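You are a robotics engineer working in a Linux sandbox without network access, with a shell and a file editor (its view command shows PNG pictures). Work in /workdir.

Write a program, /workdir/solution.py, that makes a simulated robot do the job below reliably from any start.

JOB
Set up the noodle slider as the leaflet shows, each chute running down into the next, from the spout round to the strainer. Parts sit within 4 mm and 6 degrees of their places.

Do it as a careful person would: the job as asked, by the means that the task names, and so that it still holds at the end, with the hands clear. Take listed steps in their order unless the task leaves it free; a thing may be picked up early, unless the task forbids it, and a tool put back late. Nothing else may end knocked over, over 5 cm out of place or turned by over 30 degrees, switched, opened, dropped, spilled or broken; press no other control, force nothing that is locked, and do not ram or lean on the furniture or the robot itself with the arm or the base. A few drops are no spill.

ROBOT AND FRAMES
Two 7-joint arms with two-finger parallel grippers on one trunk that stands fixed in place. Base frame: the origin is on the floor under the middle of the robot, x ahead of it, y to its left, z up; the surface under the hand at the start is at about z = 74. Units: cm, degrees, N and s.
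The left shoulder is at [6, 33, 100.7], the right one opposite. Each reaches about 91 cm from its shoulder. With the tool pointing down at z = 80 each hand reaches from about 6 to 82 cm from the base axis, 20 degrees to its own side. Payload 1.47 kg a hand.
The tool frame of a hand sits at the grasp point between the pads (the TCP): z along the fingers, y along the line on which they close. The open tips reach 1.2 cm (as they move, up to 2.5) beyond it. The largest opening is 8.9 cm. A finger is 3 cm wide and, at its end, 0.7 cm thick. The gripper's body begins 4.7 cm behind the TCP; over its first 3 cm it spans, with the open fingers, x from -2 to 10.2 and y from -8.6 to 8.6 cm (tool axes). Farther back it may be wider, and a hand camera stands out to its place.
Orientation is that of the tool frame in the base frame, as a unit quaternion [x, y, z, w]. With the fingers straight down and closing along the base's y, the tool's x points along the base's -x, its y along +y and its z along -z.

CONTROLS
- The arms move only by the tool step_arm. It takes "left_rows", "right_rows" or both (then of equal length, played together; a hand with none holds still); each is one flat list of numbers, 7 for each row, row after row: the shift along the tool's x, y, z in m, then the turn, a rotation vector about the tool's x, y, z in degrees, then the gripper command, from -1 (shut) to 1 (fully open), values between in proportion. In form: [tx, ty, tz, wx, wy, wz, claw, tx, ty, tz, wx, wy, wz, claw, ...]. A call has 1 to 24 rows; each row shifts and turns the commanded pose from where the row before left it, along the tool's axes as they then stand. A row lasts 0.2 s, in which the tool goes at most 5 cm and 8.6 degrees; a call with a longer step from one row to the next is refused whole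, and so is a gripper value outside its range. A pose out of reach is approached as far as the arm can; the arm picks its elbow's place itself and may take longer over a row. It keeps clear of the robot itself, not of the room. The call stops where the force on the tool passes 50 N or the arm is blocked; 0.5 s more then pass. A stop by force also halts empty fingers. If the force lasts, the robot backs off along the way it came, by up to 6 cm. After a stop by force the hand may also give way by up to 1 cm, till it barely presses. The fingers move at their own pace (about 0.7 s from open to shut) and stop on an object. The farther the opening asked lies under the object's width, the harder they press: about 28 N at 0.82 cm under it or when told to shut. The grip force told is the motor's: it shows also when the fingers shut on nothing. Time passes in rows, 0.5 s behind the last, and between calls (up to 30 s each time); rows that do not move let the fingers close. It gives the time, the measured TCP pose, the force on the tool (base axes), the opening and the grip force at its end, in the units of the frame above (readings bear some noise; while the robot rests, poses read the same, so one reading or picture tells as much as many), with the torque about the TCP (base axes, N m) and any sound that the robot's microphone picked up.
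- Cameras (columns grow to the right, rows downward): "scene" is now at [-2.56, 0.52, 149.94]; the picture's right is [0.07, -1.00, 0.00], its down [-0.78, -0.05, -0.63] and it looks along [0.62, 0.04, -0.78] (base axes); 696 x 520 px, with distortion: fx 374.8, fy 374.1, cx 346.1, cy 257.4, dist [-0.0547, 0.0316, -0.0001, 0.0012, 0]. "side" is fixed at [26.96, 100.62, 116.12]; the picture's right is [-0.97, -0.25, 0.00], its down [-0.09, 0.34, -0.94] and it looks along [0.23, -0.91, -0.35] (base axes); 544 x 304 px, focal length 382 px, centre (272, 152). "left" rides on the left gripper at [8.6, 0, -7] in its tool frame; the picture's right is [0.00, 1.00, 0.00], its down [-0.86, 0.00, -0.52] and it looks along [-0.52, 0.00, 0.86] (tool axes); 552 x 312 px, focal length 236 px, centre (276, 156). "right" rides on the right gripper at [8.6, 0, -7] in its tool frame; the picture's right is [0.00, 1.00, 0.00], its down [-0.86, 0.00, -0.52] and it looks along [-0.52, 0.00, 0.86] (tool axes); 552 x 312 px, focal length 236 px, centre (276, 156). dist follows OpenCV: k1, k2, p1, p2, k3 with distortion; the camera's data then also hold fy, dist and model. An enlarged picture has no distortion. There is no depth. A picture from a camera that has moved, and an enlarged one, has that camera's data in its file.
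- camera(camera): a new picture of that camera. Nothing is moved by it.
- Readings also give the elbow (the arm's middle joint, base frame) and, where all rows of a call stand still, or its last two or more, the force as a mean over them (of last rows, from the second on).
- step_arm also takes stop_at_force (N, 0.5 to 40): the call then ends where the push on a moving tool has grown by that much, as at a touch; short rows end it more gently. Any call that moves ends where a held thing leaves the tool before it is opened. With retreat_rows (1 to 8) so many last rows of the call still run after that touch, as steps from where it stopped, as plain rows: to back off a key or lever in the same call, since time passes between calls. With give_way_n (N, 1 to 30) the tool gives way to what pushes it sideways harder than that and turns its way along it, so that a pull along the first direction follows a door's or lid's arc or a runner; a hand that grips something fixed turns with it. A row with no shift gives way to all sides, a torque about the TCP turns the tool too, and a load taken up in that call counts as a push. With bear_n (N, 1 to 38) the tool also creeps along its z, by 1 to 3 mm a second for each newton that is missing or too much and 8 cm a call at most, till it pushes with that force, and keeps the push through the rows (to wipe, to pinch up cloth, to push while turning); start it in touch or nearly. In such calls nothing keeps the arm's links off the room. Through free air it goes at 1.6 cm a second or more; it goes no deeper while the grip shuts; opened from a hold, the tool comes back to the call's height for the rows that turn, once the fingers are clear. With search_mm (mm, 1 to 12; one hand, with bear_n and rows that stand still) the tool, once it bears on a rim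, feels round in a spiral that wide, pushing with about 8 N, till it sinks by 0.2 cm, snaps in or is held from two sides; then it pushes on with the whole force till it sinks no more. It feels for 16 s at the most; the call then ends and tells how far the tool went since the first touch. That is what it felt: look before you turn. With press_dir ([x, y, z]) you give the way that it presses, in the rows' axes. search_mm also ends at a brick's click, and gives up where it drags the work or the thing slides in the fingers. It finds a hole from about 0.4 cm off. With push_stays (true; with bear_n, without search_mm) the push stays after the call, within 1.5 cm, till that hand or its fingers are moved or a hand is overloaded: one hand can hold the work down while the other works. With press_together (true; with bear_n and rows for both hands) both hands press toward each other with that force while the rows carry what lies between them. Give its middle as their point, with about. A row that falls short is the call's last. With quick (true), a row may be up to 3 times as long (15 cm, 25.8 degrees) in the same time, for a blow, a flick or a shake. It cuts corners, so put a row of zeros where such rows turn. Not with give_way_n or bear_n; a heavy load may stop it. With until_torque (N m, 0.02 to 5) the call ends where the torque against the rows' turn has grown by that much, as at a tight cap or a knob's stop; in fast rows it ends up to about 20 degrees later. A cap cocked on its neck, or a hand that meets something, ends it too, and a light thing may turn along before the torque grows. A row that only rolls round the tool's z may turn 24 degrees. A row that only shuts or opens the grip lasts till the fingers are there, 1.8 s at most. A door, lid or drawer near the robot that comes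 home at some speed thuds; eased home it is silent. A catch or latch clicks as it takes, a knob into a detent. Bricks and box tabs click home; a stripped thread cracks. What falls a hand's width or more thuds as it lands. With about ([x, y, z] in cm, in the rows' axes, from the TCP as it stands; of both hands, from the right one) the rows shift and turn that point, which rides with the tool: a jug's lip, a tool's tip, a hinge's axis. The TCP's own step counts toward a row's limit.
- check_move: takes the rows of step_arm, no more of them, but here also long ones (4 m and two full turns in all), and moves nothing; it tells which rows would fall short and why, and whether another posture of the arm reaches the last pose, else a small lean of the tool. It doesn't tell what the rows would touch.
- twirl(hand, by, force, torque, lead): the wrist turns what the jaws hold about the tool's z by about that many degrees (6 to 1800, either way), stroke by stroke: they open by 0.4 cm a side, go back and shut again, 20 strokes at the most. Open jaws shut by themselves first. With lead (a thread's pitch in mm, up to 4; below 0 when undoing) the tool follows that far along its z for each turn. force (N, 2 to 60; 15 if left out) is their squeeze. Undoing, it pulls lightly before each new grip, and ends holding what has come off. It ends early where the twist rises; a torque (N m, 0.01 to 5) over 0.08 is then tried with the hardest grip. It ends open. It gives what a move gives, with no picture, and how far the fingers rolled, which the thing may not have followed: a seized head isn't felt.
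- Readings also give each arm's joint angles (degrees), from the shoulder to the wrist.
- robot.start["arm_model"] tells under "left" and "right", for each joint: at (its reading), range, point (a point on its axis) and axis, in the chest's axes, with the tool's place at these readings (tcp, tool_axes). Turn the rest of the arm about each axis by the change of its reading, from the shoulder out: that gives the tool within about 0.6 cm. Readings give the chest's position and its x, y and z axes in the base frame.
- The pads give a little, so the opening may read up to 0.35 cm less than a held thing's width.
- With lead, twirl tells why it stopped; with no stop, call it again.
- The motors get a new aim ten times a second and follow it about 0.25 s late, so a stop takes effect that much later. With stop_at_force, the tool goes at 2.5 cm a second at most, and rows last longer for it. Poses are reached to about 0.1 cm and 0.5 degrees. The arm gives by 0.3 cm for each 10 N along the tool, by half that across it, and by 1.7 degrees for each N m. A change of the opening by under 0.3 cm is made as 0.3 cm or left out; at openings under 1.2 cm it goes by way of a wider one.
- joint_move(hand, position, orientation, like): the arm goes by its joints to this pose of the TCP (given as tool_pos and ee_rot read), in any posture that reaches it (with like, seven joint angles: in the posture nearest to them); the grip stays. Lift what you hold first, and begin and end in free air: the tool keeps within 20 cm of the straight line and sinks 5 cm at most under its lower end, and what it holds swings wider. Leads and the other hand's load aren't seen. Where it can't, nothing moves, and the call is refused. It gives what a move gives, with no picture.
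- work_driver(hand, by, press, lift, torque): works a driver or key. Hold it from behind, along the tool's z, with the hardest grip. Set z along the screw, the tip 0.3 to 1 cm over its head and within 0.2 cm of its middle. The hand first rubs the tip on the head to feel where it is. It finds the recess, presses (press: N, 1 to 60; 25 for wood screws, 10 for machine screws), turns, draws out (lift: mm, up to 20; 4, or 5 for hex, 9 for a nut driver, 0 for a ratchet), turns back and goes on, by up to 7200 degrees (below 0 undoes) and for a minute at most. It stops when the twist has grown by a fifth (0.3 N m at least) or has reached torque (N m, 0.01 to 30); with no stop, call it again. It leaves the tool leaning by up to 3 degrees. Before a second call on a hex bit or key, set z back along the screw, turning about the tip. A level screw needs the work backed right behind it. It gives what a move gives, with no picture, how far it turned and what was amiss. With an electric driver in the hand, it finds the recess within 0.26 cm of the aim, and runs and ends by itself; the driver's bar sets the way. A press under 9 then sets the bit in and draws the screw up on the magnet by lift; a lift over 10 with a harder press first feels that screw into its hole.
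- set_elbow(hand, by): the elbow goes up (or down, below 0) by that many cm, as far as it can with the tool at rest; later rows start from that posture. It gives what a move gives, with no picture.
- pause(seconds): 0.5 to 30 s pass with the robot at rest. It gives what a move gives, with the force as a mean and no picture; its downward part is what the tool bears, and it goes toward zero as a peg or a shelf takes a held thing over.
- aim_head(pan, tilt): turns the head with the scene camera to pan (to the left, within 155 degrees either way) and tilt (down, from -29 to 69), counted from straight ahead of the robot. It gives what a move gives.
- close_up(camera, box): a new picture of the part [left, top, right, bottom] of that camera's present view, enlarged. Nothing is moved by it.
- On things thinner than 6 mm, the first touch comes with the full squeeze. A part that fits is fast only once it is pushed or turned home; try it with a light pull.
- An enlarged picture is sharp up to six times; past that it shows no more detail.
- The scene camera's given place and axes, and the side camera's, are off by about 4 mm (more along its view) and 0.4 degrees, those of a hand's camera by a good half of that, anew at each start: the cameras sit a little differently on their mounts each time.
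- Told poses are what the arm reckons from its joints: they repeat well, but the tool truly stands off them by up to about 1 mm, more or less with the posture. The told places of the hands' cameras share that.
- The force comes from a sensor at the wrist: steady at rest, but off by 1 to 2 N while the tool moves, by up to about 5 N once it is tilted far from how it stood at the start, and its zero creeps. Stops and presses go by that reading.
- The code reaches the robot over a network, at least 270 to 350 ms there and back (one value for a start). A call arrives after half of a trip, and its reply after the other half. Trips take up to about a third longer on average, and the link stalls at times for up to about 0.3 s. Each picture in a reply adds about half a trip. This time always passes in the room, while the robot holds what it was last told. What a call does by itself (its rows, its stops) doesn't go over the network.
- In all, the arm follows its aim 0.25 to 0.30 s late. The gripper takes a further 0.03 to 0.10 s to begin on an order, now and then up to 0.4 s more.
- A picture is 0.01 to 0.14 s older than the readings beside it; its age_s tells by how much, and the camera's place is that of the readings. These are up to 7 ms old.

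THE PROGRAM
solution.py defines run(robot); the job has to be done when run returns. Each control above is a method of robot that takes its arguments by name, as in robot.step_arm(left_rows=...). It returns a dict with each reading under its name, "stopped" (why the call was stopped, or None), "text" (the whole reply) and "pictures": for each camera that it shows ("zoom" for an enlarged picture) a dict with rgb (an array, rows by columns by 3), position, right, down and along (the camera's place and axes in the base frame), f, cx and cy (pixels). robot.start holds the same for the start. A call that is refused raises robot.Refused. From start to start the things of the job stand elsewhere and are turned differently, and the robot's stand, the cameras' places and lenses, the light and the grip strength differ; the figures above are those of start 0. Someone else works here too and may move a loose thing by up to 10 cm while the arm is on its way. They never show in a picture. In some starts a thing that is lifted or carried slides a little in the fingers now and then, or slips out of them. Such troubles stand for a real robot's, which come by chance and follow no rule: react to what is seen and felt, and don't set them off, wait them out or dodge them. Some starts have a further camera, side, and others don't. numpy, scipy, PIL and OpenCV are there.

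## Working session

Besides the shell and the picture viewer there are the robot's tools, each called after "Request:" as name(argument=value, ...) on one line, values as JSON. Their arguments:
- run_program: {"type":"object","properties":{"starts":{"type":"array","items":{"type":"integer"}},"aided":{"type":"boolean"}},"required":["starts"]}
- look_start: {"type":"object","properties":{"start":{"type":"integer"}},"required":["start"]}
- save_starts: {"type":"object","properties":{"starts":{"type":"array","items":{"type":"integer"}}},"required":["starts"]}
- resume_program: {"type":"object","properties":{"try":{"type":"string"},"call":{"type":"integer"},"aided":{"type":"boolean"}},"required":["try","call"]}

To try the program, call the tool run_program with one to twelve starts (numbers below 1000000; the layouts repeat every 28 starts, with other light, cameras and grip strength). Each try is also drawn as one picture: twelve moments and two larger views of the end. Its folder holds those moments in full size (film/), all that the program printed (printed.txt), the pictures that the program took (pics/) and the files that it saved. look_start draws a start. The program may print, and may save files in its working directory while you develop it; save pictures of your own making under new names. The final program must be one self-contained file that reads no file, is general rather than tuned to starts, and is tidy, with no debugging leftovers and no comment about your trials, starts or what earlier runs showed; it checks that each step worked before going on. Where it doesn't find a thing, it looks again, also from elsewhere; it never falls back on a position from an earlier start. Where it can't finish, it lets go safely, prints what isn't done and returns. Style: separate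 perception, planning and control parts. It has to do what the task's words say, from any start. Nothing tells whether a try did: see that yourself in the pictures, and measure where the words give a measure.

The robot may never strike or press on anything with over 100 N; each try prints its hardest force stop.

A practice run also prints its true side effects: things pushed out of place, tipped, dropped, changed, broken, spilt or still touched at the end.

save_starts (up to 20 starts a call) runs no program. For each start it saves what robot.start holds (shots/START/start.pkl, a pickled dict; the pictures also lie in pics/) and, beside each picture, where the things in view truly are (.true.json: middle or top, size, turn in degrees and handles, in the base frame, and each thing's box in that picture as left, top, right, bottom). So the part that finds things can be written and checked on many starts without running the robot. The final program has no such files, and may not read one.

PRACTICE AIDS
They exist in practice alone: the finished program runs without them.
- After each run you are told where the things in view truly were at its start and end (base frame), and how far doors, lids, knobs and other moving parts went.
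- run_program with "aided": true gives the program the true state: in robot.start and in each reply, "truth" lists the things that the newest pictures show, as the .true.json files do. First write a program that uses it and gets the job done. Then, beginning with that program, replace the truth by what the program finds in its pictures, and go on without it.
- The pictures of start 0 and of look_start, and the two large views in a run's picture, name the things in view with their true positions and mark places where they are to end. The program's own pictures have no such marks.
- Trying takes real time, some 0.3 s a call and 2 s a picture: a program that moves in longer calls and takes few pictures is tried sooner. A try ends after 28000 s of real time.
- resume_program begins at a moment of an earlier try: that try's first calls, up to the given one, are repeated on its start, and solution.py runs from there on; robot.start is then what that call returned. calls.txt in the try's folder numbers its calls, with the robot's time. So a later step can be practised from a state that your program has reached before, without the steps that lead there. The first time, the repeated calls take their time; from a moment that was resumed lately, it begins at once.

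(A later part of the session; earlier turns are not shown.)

View /workdir/tmp/m1.png

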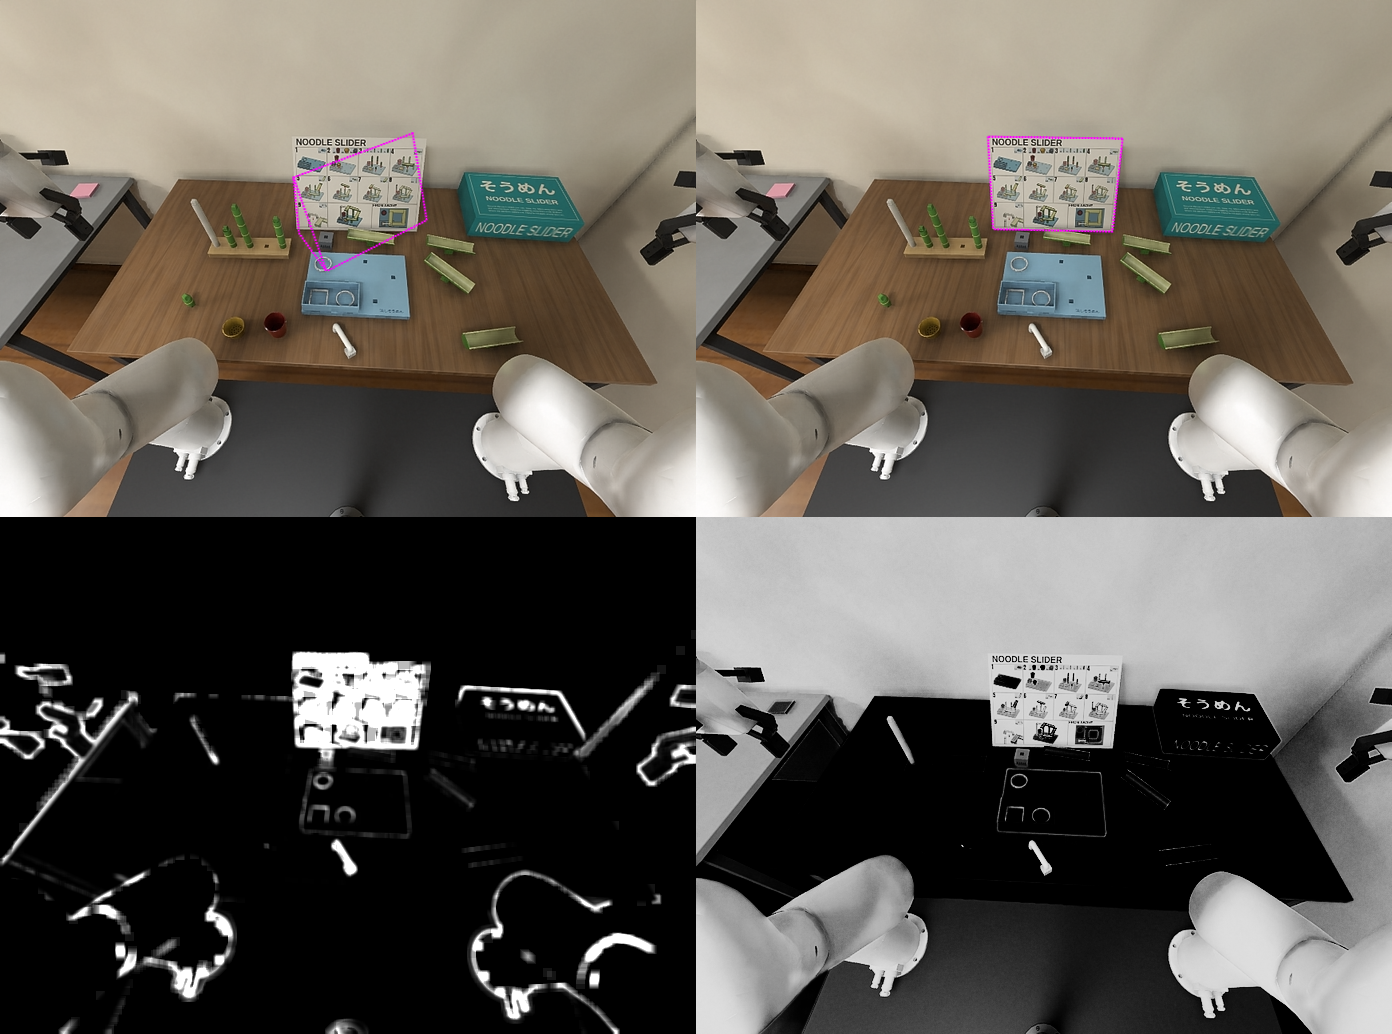

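```bash
cd /workdir && wc -l src/*.py && cat tmp/lf.py && cat src/30_perception.py
```

```text
    19 src/00_head.py
   181 src/10_geometry.py
   142 src/20_models.py
   183 src/25_parts.py
   356 src/30_perception.py
   146 src/35_eyes.py
   194 src/38_scene.py
   484 src/40_planning.py
   187 src/50_control.py
   374 src/60_job.py
  2266 total
from dev import *
d='039_start62'; V=run_views(d); F=run_fits(d)
rs=[r for r in F if r['shape']=='leaflet' and r['views'][0] in (1,5,23)]
for r in rs: print(r['views'],r['stage'],apply(r['guess'],LEAFLET.shape.centre),round(heading(r['guess'][:,0])),'->',apply(r['pose'],LEAFLET.shape.centre),round(heading(r['pose'][:,0])),'q%.2f f%.2f s%.2f c%.2f'%(r['quality'],r['firmness'],r['support'],r.get('credit',-1)))
v=V[1]; r=[r for r in rs if 'credit' in r][0]; vs,S,o=unpack(r,V)
T=shift(77.4,1,74)@turn(Z,-88)@shift(-S.centre[0],-S.centre[1])
f=fit_pose([v],S,T,(1,1,.1,.1,.1,3),o); print('true',apply(f.pose,S.centre),heading(f.pose[:,0]),f.quality,f.firmness,f.support,credit([v],S,f,o))
best=max([r for r in rs if r['views']==[1] and 'credit' in r],key=lambda r:r['credit'])
ims=[overlay(v,[(S,best['pose'])]),overlay(v,[(S,f.pose)])]
ims.append(cv2.cvtColor((255*v.print_chance(1.0)).astype(np.uint8),cv2.COLOR_GRAY2BGR))
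ims.append(cv2.cvtColor((255*v.chance([WHITE],1.0)).astype(np.uint8),cv2.COLOR_GRAY2BGR))
cv2.imwrite('tmp/m1.png',montage(ims,2))


# ---------------------------------------------------------------- perception

# A tone is log(red / green), log(blue / green) and log brightness; these count from the table's.
TABLE_TONE = np.array([0.26, -0.36, 4.35])
PALETTE = [(WOOD, 0.0, 0.0, 0.0), (WOOD, -0.12, 0.16, 0.25), (BEECH, -0.08, -0.02, 0.48),
           (BLUE, -0.49, 0.43, 0.5), (GREEN, -0.55, -0.40, -0.25), (PALE, -0.26, -0.04, 0.45),
           (RED, 0.70, 0.12, -0.95), (YELLOW, -0.02, -0.60, -0.1), (GREY, -0.26, 0.32, -0.1),
           (WHITE, -0.23, 0.26, 0.6), (DARK, -0.18, 0.24, -1.15), (TEAL, -1.25, 0.30, -0.25)]
PLATE_CAST = np.array([-0.47, 0.415])
NOTHING = -1


def tone_of(rgb):
    logs = np.log(np.maximum(rgb, 0) + 8)
    return np.stack([logs[..., 0] - logs[..., 1], logs[..., 2] - logs[..., 1], logs.mean(-1)], -1)


def table_tone(rgb, expected):
    """The table's tone in a picture, or the expected one where little of the table shows."""
    tones = tone_of(rgb[::4, ::4].astype(np.float32)).reshape(-1, 3)
    found = np.array(expected, float)
    for width in (0.16, 0.1):
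        alike = np.linalg.norm(tones[:, :2] - found[:2], axis=1) < width
        if alike.mean() < 0.08:
            return np.array(expected, float)
        found = np.median(tones[alike], axis=0)
    return found


def camera_pose(picture):
    axes = np.column_stack([picture["right"], picture["down"], picture["along"]])
    left, _, right = np.linalg.svd(axes)
    return make_pose(picture["position"], left @ right)


class View:
    """A picture without distortion, the pose of its camera and the table's tone in it."""

    def __init__(self, picture, pose, tone):
        self.rgb = np.asarray(picture["rgb"], np.float32)
        self.focal, self.middle = picture["f"], np.array([picture["cx"], picture["cy"]]) - 0.5
        self.size = np.array(self.rgb.shape[1::-1])
        self.pose, self.tone = pose, tone
        self.screens = []         # (shape, pose) of the fingers and what they held at the time

    def hiders(self, shape, others):
        """What may hide the shape, in the camera's frame."""
        to_camera = invert(self.pose)
        return [(s, to_camera @ p) for s, p in (*others, *(screen for screen in self.screens if screen[0] is not shape))]

    def pixels(self, local):
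        return self.middle + self.focal * local[..., :2] / np.maximum(local[..., 2:], 0.5)

    def project(self, points):
        return self.pixels(apply(invert(self.pose), points))

    def rays(self, pixels):
        flat = (np.asarray(pixels, float) - self.middle) / self.focal
        return np.concatenate([flat, np.ones_like(flat[..., :1])], -1)

    def on_level(self, pixels, z):
        """Where the rays through these pixels meet the level plane at z."""
        ways = self.rays(pixels) @ self.pose[:3, :3].T
        return self.pose[:3, 3] + ways * (z - self.pose[2, 3]) / np.minimum(ways[..., 2:], -1e-3)

    def shows(self, pixels, border=3):
        return np.all((pixels >= border) & (pixels <= self.size - 1 - border), axis=-1)

    def likeness(self, rgb, spread=0.08, shade=0.5):
        """How like each colour of the palette these pixel values are, from 0 to 1."""
        tones = tone_of(rgb)
        width = spread ** 2 + (2.2 * np.exp(-tones[..., 2])) ** 2
        tones = tones - self.tone.astype(np.float32)
        result = np.zeros((TEAL + 1,) + width.shape, np.float32)
        for colour, red, blue, light in PALETTE:
            off = ((tones[..., 0] - red) ** 2 + (tones[..., 1] - blue) ** 2)
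            off = off / (width + 0.06 * (red ** 2 + blue ** 2) * (colour in (GREEN, RED, YELLOW, TEAL)))
            result[colour] = np.maximum(result[colour], np.exp(-0.5 * (off + ((tones[..., 2] - light) / shade) ** 2)))
        return result

    def chance(self, colours, scale):
        """For each pixel of the scaled picture, the chance that it has one of these colours."""
        small = cv2.resize(self.rgb, None, fx=scale, fy=scale, interpolation=cv2.INTER_AREA)
        likeness = self.likeness(small)
        return likeness[list(colours)].sum(0) / (likeness.sum(0) + 1e-3)

    def print_chance(self, scale):
        """The same for printed paper, which is white with fine dark lines all over."""
        grey, white = self.rgb.mean(2), cv2.blur(self.chance([WHITE], 1.0), (5, 5))
        lines = cv2.morphologyEx(grey, cv2.MORPH_BLACKHAT, np.ones((5, 5))) > 0.15 * (grey + 20)
        chance = np.minimum(cv2.blur(lines.astype(np.float32), (9, 9)) / 0.15, 1) * np.minimum(white / 0.4, 1)
        return cv2.resize(chance, None, fx=scale, fy=scale, interpolation=cv2.INTER_AREA)


def cast_rays(rays, bodies):
    """Depth and colour of what each ray meets first; bodies are (shape, pose in the camera's frame)."""
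    nearness, colours = np.zeros(len(rays)), np.full(len(rays), NOTHING)
    ways = unit(rays)
    for shape, pose in bodies:
        centre = apply(pose, shape.centre)
        near = np.nonzero(centre @ centre - np.maximum(ways @ centre, 0) ** 2 < shape.radius ** 2)[0]
        if not len(near):
            continue
        facing = np.nonzero(shape.normals @ invert(pose)[:3, 3] > shape.offsets + 1e-4)[0]
        triangles = apply(pose, shape.corners)[shape.faces[facing]].transpose(0, 2, 1)
        solid = np.abs(np.linalg.det(triangles)) > 1e-9
        if not solid.any():
            continue
        inverses = np.linalg.inv(triangles[solid]).astype(np.float32)
        a, b, c = (rays[near].astype(np.float32) @ inverses[:, k].T for k in range(3))
        hits = (a + b + c) * (np.minimum(np.minimum(a, b), c) >= -1e-6)
        first = hits.argmax(1)
        found = hits[np.arange(len(near)), first]
        closer = found > nearness[near]
        nearness[near[closer]] = found[closer]
        colours[near[closer]] = shape.colours[facing[solid][first[closer]]]
    return 1 / np.maximum(nearness, 1e-6), colours


def visible_edges(view, shape, pose, others, most=450):
    """Points on the shape's edges in view, their normals in the picture and the colours on both sides."""
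    local = invert(view.pose) @ pose
    front = (shape.normals @ invert(local)[:3, 3] > shape.offsets)[shape.edge_faces]
    edges = shape.edges[(front[:, 0] != front[:, 1]) | (shape.creases & front.any(1))]
    ends = apply(local, shape.corners)[edges]
    ahead = ends[..., 2].min(1) > 1
    edges, ends = edges[ahead], ends[ahead]
    spans = np.diff(view.pixels(ends), axis=1)[:, 0]
    lengths = np.linalg.norm(spans, axis=1)
    marks = np.concatenate([[0], np.cumsum(lengths)])
    at = np.arange(1.5, marks[-1], 3.0)
    k = np.searchsorted(marks, at) - 1
    share = (at - marks[k]) / lengths[k]
    share = (share * ends[k, 0, 2] / (share * ends[k, 0, 2] + (1 - share) * ends[k, 1, 2]))[:, None]
    points = shape.corners[edges[k, 0]] * (1 - share) + shape.corners[edges[k, 1]] * share
    keep = np.nonzero(view.shows(view.pixels(apply(local, points))))[0]
    keep = keep[::1 + len(keep) // (2 * most)]
    points, normals = points[keep], unit(spans[k[keep]])[:, ::-1] * (-1, 1)
    seen = apply(local, points)
    pixels = view.pixels(seen)
    rays = view.rays(np.concatenate([pixels, pixels - 1.7 * normals, pixels + 1.7 * normals]))
    depths, colours = cast_rays(rays, [(shape, local), *view.hiders(shape, others)])
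    free = depths[:len(seen)] > seen[:, 2] - 0.06
    return points[free], normals[free], colours.reshape(3, -1)[1:, free]


def edge_candidates(view, pixels, normals, sides, reach, count=4):
    """Offsets along each normal at which the picture has an edge, and how well each suits the colours."""
    half = int(reach) + 4
    steps = np.arange(-half, half + 0.25, 0.5)
    profile = 0
    for aside in (-1.2, 0, 1.2):
        grid = pixels[:, None] + steps[:, None] * normals[:, None] + aside * normals[:, None, ::-1] * (1, -1)
        grid = grid.astype(np.float32)
        profile += cv2.remap(view.rgb, grid[..., 0], grid[..., 1], cv2.INTER_CUBIC, None, cv2.BORDER_REPLICATE) / 3
    slope = 2 * np.linalg.norm(gaussian_filter1d(profile, 1.4, axis=1, order=1), axis=2)
    peaks = (slope >= np.roll(slope, 1, 1)) & (slope > np.roll(slope, -1, 1)) & (np.abs(steps) <= reach)
    contrast = (slope / (profile.mean(2) + 30)) ** 2
    likeness = view.likeness(gaussian_filter1d(profile, 1.0, axis=1), spread=0.13, shade=0.9)
    rows = np.arange(len(pixels))
    weights = peaks * contrast / (contrast + 0.035 ** 2)
    for own, other, lag in ((sides[0], sides[1], 4), (sides[1], sides[0], -4)):
        suits = np.where((own == NOTHING)[:, None], 1 - 0.75 * likeness[other, rows], 0.15 + 0.85 * likeness[own, rows])
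        weights = weights * np.roll(suits, lag, 1)
    best = np.clip(np.argsort(-weights, axis=1)[:, :count], 1, len(steps) - 2)
    before, top, after = (slope[rows[:, None], best + d] for d in (-1, 0, 1))
    fraction = np.clip(0.5 * (before - after) / np.minimum(before - 2 * top + after, -1e-6), -0.5, 0.5)
    return steps[best] + 0.5 * fraction, weights[rows[:, None], best]


@dataclass
class Fit:
    pose: np.ndarray
    quality: float = 0.0      # the share of the outline that lies on edges of the picture
    support: float = 0.0      # the same for all edges, weighted by how well their colours suit
    firmness: float = 0.0     # the same share in the direction of shift that is confirmed least
    covariance: np.ndarray = None


def align_edges(slopes, offsets, weights, start, widths, tries):
    """The change of the unknowns (each with a unit prior) that brings most points onto candidates."""
    size = len(start)
    spread = np.random.default_rng(0).normal(size=(tries, size)) * np.linspace(0, 1.2, tries)[:, None]
    changes, products = spread, np.einsum("mi,mj->mij", slopes, slopes).reshape(len(slopes), -1)
    trust = min(0.25, 60 / len(slopes))
    for number, width in enumerate(widths):
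        misses = offsets - (changes @ slopes.T)[..., None]
        pull = weights * np.exp(-0.5 * np.minimum((misses / width) ** 2, 40))
        total = pull.sum(2) + 0.06
        if number and number % 3 == 0 and len(changes) > 4:
            scores = trust * np.log(total).sum(1) - 0.5 * np.sum((start + changes) ** 2, axis=1)
            keep = np.argsort(-scores)[:max(4, len(changes) // 2)]
            changes, pull, total = changes[keep], pull[keep], total[keep]
        pull *= (trust / width ** 2 / total)[..., None]
        information = (pull.sum(2) @ products).reshape(-1, size, size) + np.eye(size)
        changes = np.linalg.solve(information, ((pull * offsets).sum(2) @ slopes - start)[..., None])[..., 0]
    best = np.argmax(trust * np.log(total).sum(1) - 0.5 * np.sum((start + changes) ** 2, axis=1))
    return changes[best], information[best]


def refine_pose(views, shape, guess, spread, others, axes, blur, tries):
    """One fit from coarse to fine; blur is the share of the search's reach over which edges merge at first."""
    spread, held = np.asarray(spread, float), invert(axes) @ guess

    def pose_at(unknowns):
        return axes @ nudged(np.eye(4), unknowns * spread) @ held

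    unknowns = np.zeros(6)
    for stage, limit in enumerate((45, 7, 3)):
        pose, found = pose_at(unknowns), []
        for view in views:
            points, normals, sides = visible_edges(view, shape, pose, others)
            if len(points) < 3:
                continue
            pixels = view.project(apply(pose, points))
            slopes = np.stack([np.sum((view.project(apply(pose_at(unknowns + step), points)) - pixels) * normals, 1)
                               for step in 0.01 * np.eye(6)], 1) * 100
            reach = np.clip(2.2 * np.percentile(np.linalg.norm(slopes, axis=1), 80), 3, limit)
            found.append((slopes, *edge_candidates(view, pixels, normals, sides, reach), sides[0] != sides[1],
                          np.full(len(points), reach)))
        if sum(len(f[0]) for f in found) < 15:
            return Fit(guess)
        slopes, offsets, weights, outline, reach = map(np.concatenate, zip(*found))
        if stage == 0:
            widths = np.geomspace(max(blur * reach.mean(), 0.8), 0.8, 13)
        else:
            widths, tries = np.geomspace(max(reach.mean() / 4, 0.8), 0.55, 7), 1
        change, information = align_edges(slopes, offsets, weights, unknowns, widths, tries)
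        unknowns = unknowns + change
    match = np.max(weights * np.exp(-0.5 * ((offsets - (slopes @ change)[:, None]) / 0.9) ** 2), axis=1)
    if outline.sum() < 10:
        return Fit(guess)
    good, shifts = np.minimum(match[outline] / 0.25, 1), slopes[outline, :3] / spread[:3]
    firmness = eigvalsh(shifts.T * good @ shifts, shifts.T @ shifts + 1e-3 * np.eye(3))[0]
    return Fit(pose_at(unknowns), good.mean(), match.mean(), firmness, np.linalg.inv(information) * np.outer(spread, spread))


def fit_pose(views, shape, guess, spread, others=(), axes=None):
    """Fits the shape's edges to the views. spread says how far the guess may be off along and about the axes of a frame,
    by default level ones through the shape's centre. A blurred start reaches far, a sharp one tells close edges apart."""
    axes = shift(*apply(guess, shape.centre)) if axes is None else axes
    fits = [refine_pose(views, shape, guess, spread, others, axes, blur, tries) for blur, tries in ((0.25, 32), (0.07, 96))]
    return max(fits, key=attrgetter("support"))


def draw_outline(canvas, view, shape, pose, scale, origin=(0, 0)):
    for hull in shape.hulls:
        pixels = (view.project(apply(pose, hull)) + 0.5) * scale - 0.5 - origin
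        corners = np.round(np.clip(pixels, -4000, 4000) * 8).astype(np.int32)
        cv2.fillConvexPoly(canvas, cv2.convexHull(corners), 1, cv2.LINE_8, 3)
    return canvas


def match_outline(view, kind, attitudes, level, region, explained):
    """Places where the shape, standing on the level in one of the attitudes, covers a patch of its
    own colours. Gives (score, pose), best first; region(point) says where it may stand."""
    shape, tile, margin = kind.shape, 24, 100
    distance = np.linalg.norm(view.on_level(view.size / 2, level) - view.pose[:3, 3])
    scale = min(1.0, distance / view.focal / max(0.16, shape.radius / 30))
    chance = view.print_chance(scale) if kind is LEAFLET else view.chance(set(shape.colours) - {DARK}, scale)
    hidden = np.zeros(chance.shape, np.uint8)
    for other, pose in (*explained, *view.screens):
        draw_outline(hidden, view, other, pose, scale)
    hidden = cv2.dilate(hidden, np.ones((2, 2))) > 0
    evidence = np.pad(chance * ~hidden, margin)
    chance = np.pad(np.where(hidden, np.float32(0.4), chance), margin, constant_values=0.4)
    found = []
    for top, left in itertools.product(range(0, hidden.shape[0], tile), range(0, hidden.shape[1], tile)):
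        middle = (np.array([left, top]) + tile / 2 + 0.5) / scale - 0.5
        if evidence[top + margin - 3:top + margin + tile + 3, left + margin - 3:left + margin + tile + 3].sum() < 15:
            continue
        for attitude in attitudes:
            centre = apply(attitude, shape.centre)
            point = view.on_level(middle, level + centre[2])
            depth = apply(invert(view.pose), point)[2]
            half = int(1.25 * shape.radius * view.focal * scale / max(depth, 1)) + 5
            if half > margin - tile or not region(point):
                continue
            origin = np.array([left, top]) + tile // 2 - half
            inside = draw_outline(np.zeros((2 * half + 1,) * 2, np.uint8), view, shape,
                                  shift(*(point - centre)) @ attitude, scale, origin)
            band = cv2.dilate(inside, np.ones((7, 7))) - inside
            template = (inside / max(inside.sum(), 1) - 0.8 * band / max(band.sum(), 1)).astype(np.float32)
            window = chance[top + margin - half:, left + margin - half:][:tile + 2 * half, :tile + 2 * half]
            _, score, _, (x, y) = cv2.minMaxLoc(cv2.matchTemplate(window, template, cv2.TM_CCORR))
            if score > 0.25:
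                point = view.on_level((np.array([left + x, top + y]) + 0.5) / scale - 0.5, level + centre[2])
                found.append((score, shift(*(point - centre)) @ attitude))
    return sorted(found, key=lambda item: -item[0])


class Silhouette:
    """Where a view has colours of a shape that neither the known bodies nor the room beyond the region account for."""

    def __init__(self, view, shape, others, table, region):
        self.view, self.shape, self.scale = view, shape, 280 / view.size[0]
        colours = sorted(set(shape.colours))
        maps = np.stack([view.chance([colour], self.scale) for colour in colours])
        rows, columns = np.indices(maps.shape[1:])
        pixels = (np.column_stack([columns.ravel(), rows.ravel()]) + 0.5) / self.scale - 0.5
        depths, expected = cast_rays(view.rays(pixels), view.hiders(shape, others))
        explained = np.isin(expected, colours) | ~region(view.on_level(pixels, table))
        explained = cv2.dilate(explained.reshape(rows.shape).astype(np.uint8), np.ones((3, 3))) > 0
        values = np.minimum(2.0 * maps.sum(0) + 0.5 * maps - 1, np.where(explained, 0.05, 2))
        self.values = np.stack([cv2.GaussianBlur(value.astype(np.float32), (0, 0), 0.8) for value in values])
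        self.depths = depths.reshape(rows.shape)
        self.layers = np.searchsorted(colours, shape.colours[shape.samples[1]])

    def pixels(self, count, random):
        """Pixels drawn from the unexplained patches."""
        weights = np.maximum(cv2.blur(self.values.max(0), (3, 3)), 0).astype(float) ** 2 + 1e-9
        rows, columns = np.unravel_index(random.choice(weights.size, count, p=weights.ravel() / weights.sum()), weights.shape)
        return (np.column_stack([columns, rows]) + 0.5) / self.scale - 0.5

    def scores(self, rotations, positions):
        """How much of these patches, less how much else, the shape covers in each of many poses."""
        points, faces = self.shape.samples
        to_camera = invert(self.view.pose).astype(np.float32)
        turned = (to_camera[:3, :3] @ rotations).transpose(0, 2, 1)
        local = points.astype(np.float32) @ turned + apply(to_camera, positions).astype(np.float32)[:, None]
        facing = np.maximum(-np.sum(self.shape.normals[faces].astype(np.float32) @ turned * local, 2), 0)
        columns, rows = ((self.view.pixels(local) + 0.5) * self.scale).astype(int).transpose(2, 0, 1)
        inside = (rows > 0) & (rows < self.depths.shape[0]) & (columns > 0) & (columns < self.depths.shape[1])
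        rows, columns = rows * inside, columns * inside
        shown = inside & (local[..., 2] < self.depths[rows, columns] + 0.4)
        return 4 * np.mean(facing / np.maximum(local[..., 2], 1) * shown * self.values[self.layers, rows, columns], 1)


def match_silhouettes(views, shape, others, table, region):
    """Poses of any attitude in which the shape accounts best for patches of its colours in the views.
    Gives (score, pose), best first; region(points) says where its middle may be."""
    silhouettes, random = [Silhouette(view, shape, others, table, region) for view in views], np.random.default_rng(0)
    spokes = shape.samples[0] - shape.centre

    def judge(rotations, centres):
        matrices = rotations.as_matrix().astype(np.float32)
        centres[:, 2] = np.maximum(centres[:, 2], table - (matrices[:, 2] @ spokes.T).min(1))
        origins = centres - matrices @ shape.centre
        scores = np.mean([silhouette.scores(matrices, origins) for silhouette in silhouettes], axis=0)
        return scores - 0.004 * (centres[:, 2] - table) - 9 * ~region(centres)

    count = 6000 // len(views)
    centres = np.vstack([each.view.on_level(each.pixels(count, random), table + 1 + random.exponential(4, (count, 1)))
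                         for each in silhouettes])
    rotations = Rotation.random(len(centres), 0)
    scores = judge(rotations, centres)
    for keep, step in zip(np.geomspace(500, 40, 22).astype(int), np.geomspace(1.0, 0.12, 22)):
        best = np.repeat(np.argsort(-scores)[:keep], 8)
        noise = step * random.normal(size=(len(best), 6)) * np.tile(np.linspace(0, 1.2, 8), keep)[:, None]
        rotations, centres = rotations[best] * Rotation.from_rotvec(0.45 * noise[:, 3:]), centres[best] + noise[:, :3]
        scores = judge(rotations, centres)
        best = 8 * np.arange(keep) + scores.reshape(keep, 8).argmax(1)
        rotations, centres, scores = rotations[best], centres[best], scores[best]
    return [(scores[k], make_pose(centres[k], rotations[k].as_matrix()) @ shift(*-shape.centre)) for k in np.argsort(-scores)]
```

```bash
cd /workdir && cat src/35_eyes.py src/38_scene.py
```

```text
def shown_colours(view, shape, pose, others):
    """The share of the shape that the view shows, and the share of that which has the shape's colours."""
    corners = view.project(apply(pose, shape.corners))
    grid = np.linspace(corners.min(0), corners.max(0), 28)
    pixels = np.stack(np.meshgrid(grid[:, 0], grid[:, 1]), -1).reshape(-1, 2)
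    depths, colours = cast_rays(view.rays(pixels), [(shape, invert(view.pose) @ pose)])
    total = np.sum(colours != NOTHING)
    keep = (colours != NOTHING) & view.shows(pixels)
    pixels, depths = pixels[keep], depths[keep]
    pixels = pixels[cast_rays(view.rays(pixels), view.hiders(shape, others))[0] > depths]
    if len(pixels) < 5:
        return 0.0, 0.0
    columns, rows = np.round(pixels).astype(int).T
    likeness = view.likeness(view.rgb[rows, columns])
    own = set(shape.colours) | ({WHITE, GREY, DARK} if {WHITE, GREY} & set(shape.colours) else set())
    return len(pixels) / total, np.mean(likeness[list(own)].sum(0) / (likeness.sum(0) + 1e-3))


def coverage(views, shape, pose, others):
    """The same over several views."""
    shown, coloured = np.transpose([shown_colours(view, shape, pose, others) for view in views])
    return shown.max(), np.average(coloured, weights=shown + 1e-9)


def best_fit(views, shape, guesses, spread, others):
    """The best of the fits that start at the guesses; spread counts along and about the shape's own axes."""
    return max((fit_pose(views, shape, guess, spread, others, guess @ shift(*shape.centre)) for guess in guesses),
               key=lambda fit: fit.support)


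def credit(views, shape, fit, others):
    """How sure it is, from 0 to 1, that the fitted shape is there. White takes on the colours round it."""
    shown, coloured = coverage(views, shape, fit.pose, others)
    enough = 0.45 if shape.colours[0] == WHITE else 0.7
    return min(fit.quality, 2 * fit.firmness) * min(coloured / enough, 1) if shown > 0.2 else 0.0


def rough_poses(views, kind, others, table, region):
    """The likeliest pose of a part that may lie in any attitude, unless nothing looks like it."""
    shape, matches = kind.shape, match_silhouettes(views, kind.shape, others, table, region)
    poses = [pose for score, pose in matches if score > max(0.15, 0.8 * matches[0][0])]
    if not poses:
        return []
    if kind not in RODS:
        poses = [either for pose in poses for either in (pose, shape.turned(pose, turn(Y, 180)))]
    if kind in (CUP, STRAINER, PUMP):
        # These have much the same silhouette however they lie.
        poses[:0] = [shift(*apply(poses[0], shape.centre)) @ turn(Z, yaw) @ turn(Y, pitch) @ shift(*-shape.centre)
                     for pitch in (0, 180, 90) for yaw in range(0, 360, 30)]
    guesses = []
    for pose in poses:
        if all(distance_between(pose, g) > 1.5 or angle_between(kind.nearest(pose, g), g) > 25 for g in guesses):
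            guesses.append(pose)
    return [best_fit(views, shape, guesses[:28], (0.5, 0.5, 0.5, 7, 7, 7), others).pose]


def likely_places(views, kind, level, region, others):
    """Guesses, best first and apart from each other, for a thing that stands on the level."""
    attitudes = [turn(Z, yaw) for yaw in kind.headings]
    matches = [match for view in views for match in match_outline(view, kind, attitudes, level, region, others)]
    centres = []
    for _, pose in sorted(matches, key=lambda match: -match[0]):
        centre = apply(pose, kind.shape.centre)
        if len(centres) < 4 and all(np.linalg.norm(centre - other) > 0.4 * kind.shape.radius for other in centres):
            centres.append(centre)
            yield pose


def solve_mount(cameras, fits, pose, pose_spread, mount_spread):
    """The camera's error on its mount, and the base's pose, that best explain fits from several camera poses."""
    centre = BASE.shape.centre
    arm_error = np.diag(np.repeat((0.04, 0.06), 3) ** 2)
    whiteners = [np.linalg.cholesky(np.linalg.inv(4 * fit.covariance + arm_error)).T for fit in fits]

    def unpack(unknowns):
        return (nudged(np.eye(4), unknowns[:6] * np.repeat(mount_spread, 3)),
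                nudged(pose, unknowns[6:] * pose_spread, centre))

    def misses(unknowns):
        error, base = unpack(unknowns)
        found = [camera @ error @ invert(camera) @ fit.pose for camera, fit in zip(cameras, fits)]
        offsets = [np.r_[apply(f, centre) - apply(base, centre), rotation_vector(f @ invert(base))] for f in found]
        return np.concatenate([unknowns] + [whitener @ offset for whitener, offset in zip(whiteners, offsets)])

    return unpack(least_squares(misses, np.zeros(12), loss="soft_l1", f_scale=2.0).x)


CAMERA_PITCH = 31.16
CAMERA_MOUNT = shift(8.6, 0, -7) @ turn(Y, -CAMERA_PITCH) @ turn(Z, 90)


class Eyes:
    """Takes pictures, and keeps what is known of each camera's mount and colours."""

    def __init__(self, link, arms):
        self.link, self.arms = link, arms
        self.lenses, self.errors, self.tones, self.casts = {}, {}, {}, {}
        for camera in ("scene", "left", "right"):
            picture = link.robot.start["pictures"].get(camera) or link.call("camera", camera=camera)["pictures"][camera]
            self.errors[camera], self.tones[camera] = np.eye(4), table_tone(picture["rgb"], TABLE_TONE)
            self.lenses[camera] = View(picture, camera_pose(picture), self.tones[camera])

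    def calibrate(self, camera, views, fits, base, base_spread, mount_spread):
        """Corrects the camera's mount by fits of the base, and gives the base's pose. The colour cast is taken
        from the base's plate, which has no sheen as the table has."""
        error, base = solve_mount([view.pose for view in views], fits, base, base_spread, mount_spread)
        plate, colours = BASE.shape.cloud[np.isclose(BASE.shape.cloud[:, 2], PLATE_TOP)], []
        for view, fit in zip(views, fits):
            pixels = view.project(apply(fit.pose, plate))
            columns, rows = np.round(pixels[view.shows(pixels)]).astype(int).T
            colours.append(view.rgb[rows, columns])
        self.errors[camera] = self.errors[camera] @ error
        self.casts[camera] = np.median(tone_of(np.vstack(colours)), axis=0)[:2] - PLATE_CAST
        return base

    def view(self, camera, box=None):
        whole = box is None
        box = [0, 0, *self.lenses[camera].size] if whole else box
        picture = self.link.call("close_up", camera=camera, box=[int(value) for value in box])["pictures"]["zoom"]
        tone = table_tone(picture["rgb"], self.tones[camera])
        tone[:2] = self.casts.get(camera, tone[:2])
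        if whole:
            self.tones[camera], self.lenses[camera].pose = tone, camera_pose(picture)
        view = View(picture, camera_pose(picture) @ self.errors[camera], tone)
        view.screens = [body for arm in self.arms.values() for body in arm.bodies]
        return view

    def view_of(self, camera, point, radius):
        """An enlarged view of the ball round the point."""
        lens = self.lenses[camera]
        if camera in self.arms:
            lens.pose = self.arms[camera].pose @ CAMERA_MOUNT
        local = apply(invert(lens.pose @ self.errors[camera]), point)
        zoom = np.clip(lens.size[1] / 2 * local[2] / (radius * lens.focal), 1, 5)
        size = np.round(lens.size / zoom)
        corner = np.clip(np.round(lens.pixels(local) - size / 2), 0, lens.size - size)
        return self.view(camera, [*corner, *(corner + size)])

    def views_of(self, camera, kind, pose):
        return [self.view_of(camera, apply(pose, point), radius) for point, radius in kind.marks]

    def tool_in(self, camera, view):
        """The tool's pose as a hand's view tells it, which is finer than the readings."""
        return view.pose @ invert(CAMERA_MOUNT @ self.errors[camera])


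TABLE = 74.0


def upright(pose):
    return make_pose(pose[:3, 3]) @ turn(Z, heading(pose[:, 0]))


class Scene:
    """What is known of the things on the table, and how views bring it up to date."""

    def __init__(self, steps):
        self.steps, self.table = steps, TABLE
        self.base, self.holder = Thing("base", BASE), Thing("pillar holder", HOLDER)
        self.fixtures = [self.base, Thing("carton", CARTON), Thing("leaflet", LEAFLET), self.holder]
        self.parts = [Thing("chute" if step.kind is CHUTE else step.name, step.kind)
                      for step in sorted(steps, key=lambda step: (step.kind is not CHUTE, -step.kind.shape.radius))]

    def placed(self, *but):
        """The things that stand somewhere; a lost one counts as being where it was last seen."""
        return [t for t in self.fixtures + self.parts if t.pose is not None and not t.held_by and t not in but]

    def bodies(self, *but):
        return [thing.body for thing in self.placed(*but) if not thing.lost]

    def loose(self, kind):
        return [part for part in self.parts if part.kind is kind and part.step is None and not part.lost]

    def part_of(self, step):
        return next((part for part in self.parts if part.step is step and not part.lost), None)

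    def undone(self):
        return [step for step in self.steps if self.part_of(step) is None]

    def carrier_of(self, step):
        return self.part_of(step.carrier) if step.carrier else self.base

    def place_of(self, step):
        """Where the part has to go: onto its carrier as that stands, turned as the leaflet shows if the play allows."""
        meant, seat = self.base.pose @ step.place, self.carrier_of(step).pose @ step.seat
        twist = wrap(heading(seat[:, 0]) - heading(meant[:, 0]))
        return shift(*seat[:3, 3]) @ turn(Z, twist - np.clip(twist, -1.5, 1.5)) @ make_pose(rotation=meant[:3, :3])

    def holder_seats(self, kind):
        """The poses in which a part of this kind may stand in a free hole of the holder."""
        if kind not in RODS or self.holder.lost:
            return []
        seats = [self.holder.pose @ hole @ shift(z=-PEG_LENGTH) for hole in HOLDER_HOLES]
        return [seat for seat in seats if not self.taken(seat)]

    def hints(self, thing):
        """Where to look first for a lost thing."""
        return self.holder_seats(thing.kind) + ([] if thing.pose is None or thing.step else [thing.pose])

    def on_table(self, points, margin=0):
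        x, y, _ = np.transpose(points)
        if self.base.pose is None:
            return (25 < x) & (x < 80) & (abs(y) < 40)
        return (abs(x - self.base.centre[0] - 8) < 34 - margin) & (abs(y - self.base.centre[1]) < 75 - margin)

    def update(self, views):
        """Checks the known things in a wide view and the closer ones after it, and searches for the lost."""
        for things in (self.fixtures, self.parts):
            suited = {thing: views[:1] if thing.kind.shape.radius > 17 else views[1:] for thing in things}
            for thing in things:
                if not (thing.lost or thing.held_by):
                    self.review(thing, suited[thing])
            for thing in things:
                if thing.lost and not thing.astray:
                    self.find(thing, suited[thing])

    def rebase(self, pose):
        """Takes the base's pose as the hands' cameras found it; all else is to be found anew from there."""
        error, self.table = pose @ invert(self.base.pose), pose[2, 3]
        for thing in self.placed():
            thing.pose, thing.lost = error @ thing.pose, thing is not self.base

    def review(self, thing, views):
        shape, others = thing.kind.shape, self.bodies(thing)
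        shown, coloured = coverage(views, shape, thing.pose, others)
        if shown < 0.4 or thing.step and coloured > 0.6:
            return
        fit = fit_pose(views, shape, thing.pose, (0.5, 0.5, 0.1, 0.1, 0.1, 2), others)
        if credit(views, shape, fit, others) < thing.kind.credible:
            thing.lost = True
        elif thing.step is None and distance_between(fit.pose, thing.pose) > 0.35:
            self.relocate(thing, fit.pose)

    def relocate(self, thing, pose):
        if thing is self.base and thing.pose is not None:
            for part in self.parts:
                if part.step:
                    part.pose = pose @ invert(thing.pose) @ part.pose
        if thing is self.holder:
            for part in self.parts:
                part.lost |= part.kind in RODS and not (part.step or part.astray)
        thing.pose, thing.step, thing.lost = upright(pose) if tilt_of(pose) < 3 else pose, None, False

    def find_seated(self, thing, views):
        """Looks for the thing in the free seats of its kind; tells whether it sits right in one."""
        shape, others = thing.kind.shape, self.bodies()
        for step in self.undone():
            if step.kind is thing.kind and self.base.pose is not None and self.carrier_of(step):
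                guesses = [self.place_of(step) @ sag for sag in step.sags]
                fit = best_fit(views, shape, guesses, (0.3, 0.3, 0.2, 1, 1, 1), others)
                if credit(views, shape, fit, others) > 0.6 and self.sits_right(step, fit.pose):
                    thing.pose, thing.step, thing.lost, thing.astray = fit.pose, step, False, False
                    return True
        return False

    def find(self, thing, views):
        """Searches for the thing upright: in the seat that it had, in the holder, where it was, and then all over."""
        if thing.step and self.find_seated(thing, views):
            return
        kind, others = thing.kind, self.bodies()
        best, slack = (kind.credible, None), 0.5 + kind.shape.radius / 25
        for guess in itertools.chain(self.hints(thing), likely_places(views, kind, self.table, self.on_table, others)):
            if not self.taken(guess):
                guesses = [guess] if kind in RODS else kind.alike(guess)
                fit = best_fit(views, kind.shape, guesses, (slack, slack, 0.1, 0.1, 0.1, 7), others)
                sure = credit(views, kind.shape, fit, others)
                if sure > best[0] and not self.taken(fit.pose):
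                    best = sure, fit.pose
                if best[0] > 0.85:
                    break
        if best[1] is not None:
            self.relocate(thing, best[1])

    def traces_of(self, part, views):
        """Points at which single views have something like the part, the likeliest first."""
        region = partial(self.on_table, margin=5)
        matches = [match_silhouettes([view], part.kind.shape, self.bodies(), self.table, region)[0] for view in views]
        matches.sort(key=itemgetter(0), reverse=True)
        return [apply(pose, part.kind.shape.centre) for score, pose in matches if score > 0.3]

    def locate(self, part, views):
        """Searches views from several sides for the part: in its seat, leaning where it may stand, and in any attitude."""
        if self.find_seated(part, views):
            return
        kind, shape, others = part.kind, part.kind.shape, self.bodies()
        guesses = [fit_pose(views, shape, hint, (0.4, 0.4, 0.3, 5, 5, 10), others, hint).pose for hint in self.hints(part)]
        guesses += rough_poses(views, kind, others, self.table, self.on_table)
        fits = [best_fit(views, shape, kind.alike(guess), (0.3, 0.3, 0.3, 4, 4, 8), others) for guess in guesses]
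        sure, pose = max(((credit(views, shape, fit, others), fit.pose) for fit in fits if not self.taken(fit.pose)),
                         key=itemgetter(0), default=(0, None))
        if sure < 0.5:
            return
        if kind in RODS:
            # Its ends are alike: the foot is the lower one, or else the one nearer to where the foot last was.
            last = pose if part.pose is None else part.pose
            pose = min((pose, shape.turned(pose, turn(Y, 180))), key=lambda end: distance_between(end, last) - 12 * end[2, 2])
        self.relocate(part, pose)

    def taken(self, pose):
        return any(distance_between(pose, part.pose) < 1.5 for part in self.parts if not (part.lost or part.held_by))

    def sits_right(self, step, pose):
        """Whether a part in this pose is down in its seat and stands as it should."""
        def near(place):
            offset = apply(pose, step.kind.shape.centre) - apply(place, step.kind.shape.centre)
            twist = 0 if step.kind.turns > 4 else abs(wrap(heading(pose[:, 0]) - heading(place[:, 0])))
            lean = tilt_of(invert(place) @ pose)
            return offset[2] < 0.35 and np.linalg.norm(offset[:2]) < 0.55 and lean < 3.2 and twist < 5

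        return any(near(step.kind.nearest(self.place_of(step) @ sag, pose)) for sag in step.sags)

    def measure(self, thing, views, guesses, spread):
        """Fits the thing to close views; tells whether it is about where it was thought to be."""
        others = self.bodies(thing)
        fit = best_fit(views, thing.kind.shape, guesses, spread, others)
        thing.lost = credit(views, thing.kind.shape, fit, others) < 0.28
        if not thing.lost:
            thing.pose = thing.kind.nearest(fit.pose, thing.pose)
        return not thing.lost

    def measure_seat(self, step, views, seat):
        """Fits the carrier to close views of the seat; tells whether it is about where it was."""
        carrier = self.carrier_of(step)
        spread = (0.2, 0.2, 0.15, 0.1, 0.1, 0.3 if carrier is self.base else 2)
        fit = fit_pose(views, carrier.kind.shape, carrier.pose, spread, self.bodies(carrier), axes=shift(*seat))
        if min(fit.quality, 2 * fit.firmness) > 0.25:
            carrier.pose = fit.pose
        return carrier.pose is fit.pose

    def measure_hold(self, kind, views, tool, hold):
        """A held part's pose in the tool frame, which may have slid from the given one; None if it doesn't show."""
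        others, best = self.bodies(), None
        for slack, slid in ((1, 0), (3, 0), (6, 0), (3, 0.6), (3, 1.2), (3, 1.8), (3, 2.4)):
            spread = slack * np.array([0.15, 0.08, 0.15, 1, 2, 1.5])
            fit = fit_pose(views, kind.shape, shift(z=-slid) @ tool @ hold, spread, others, axes=tool @ shift(z=1.5))
            if best is None or fit.support > 1.1 * best.support:
                best = fit
        return invert(tool) @ best.pose if credit(views, kind.shape, best, others) > 0.28 else None
```

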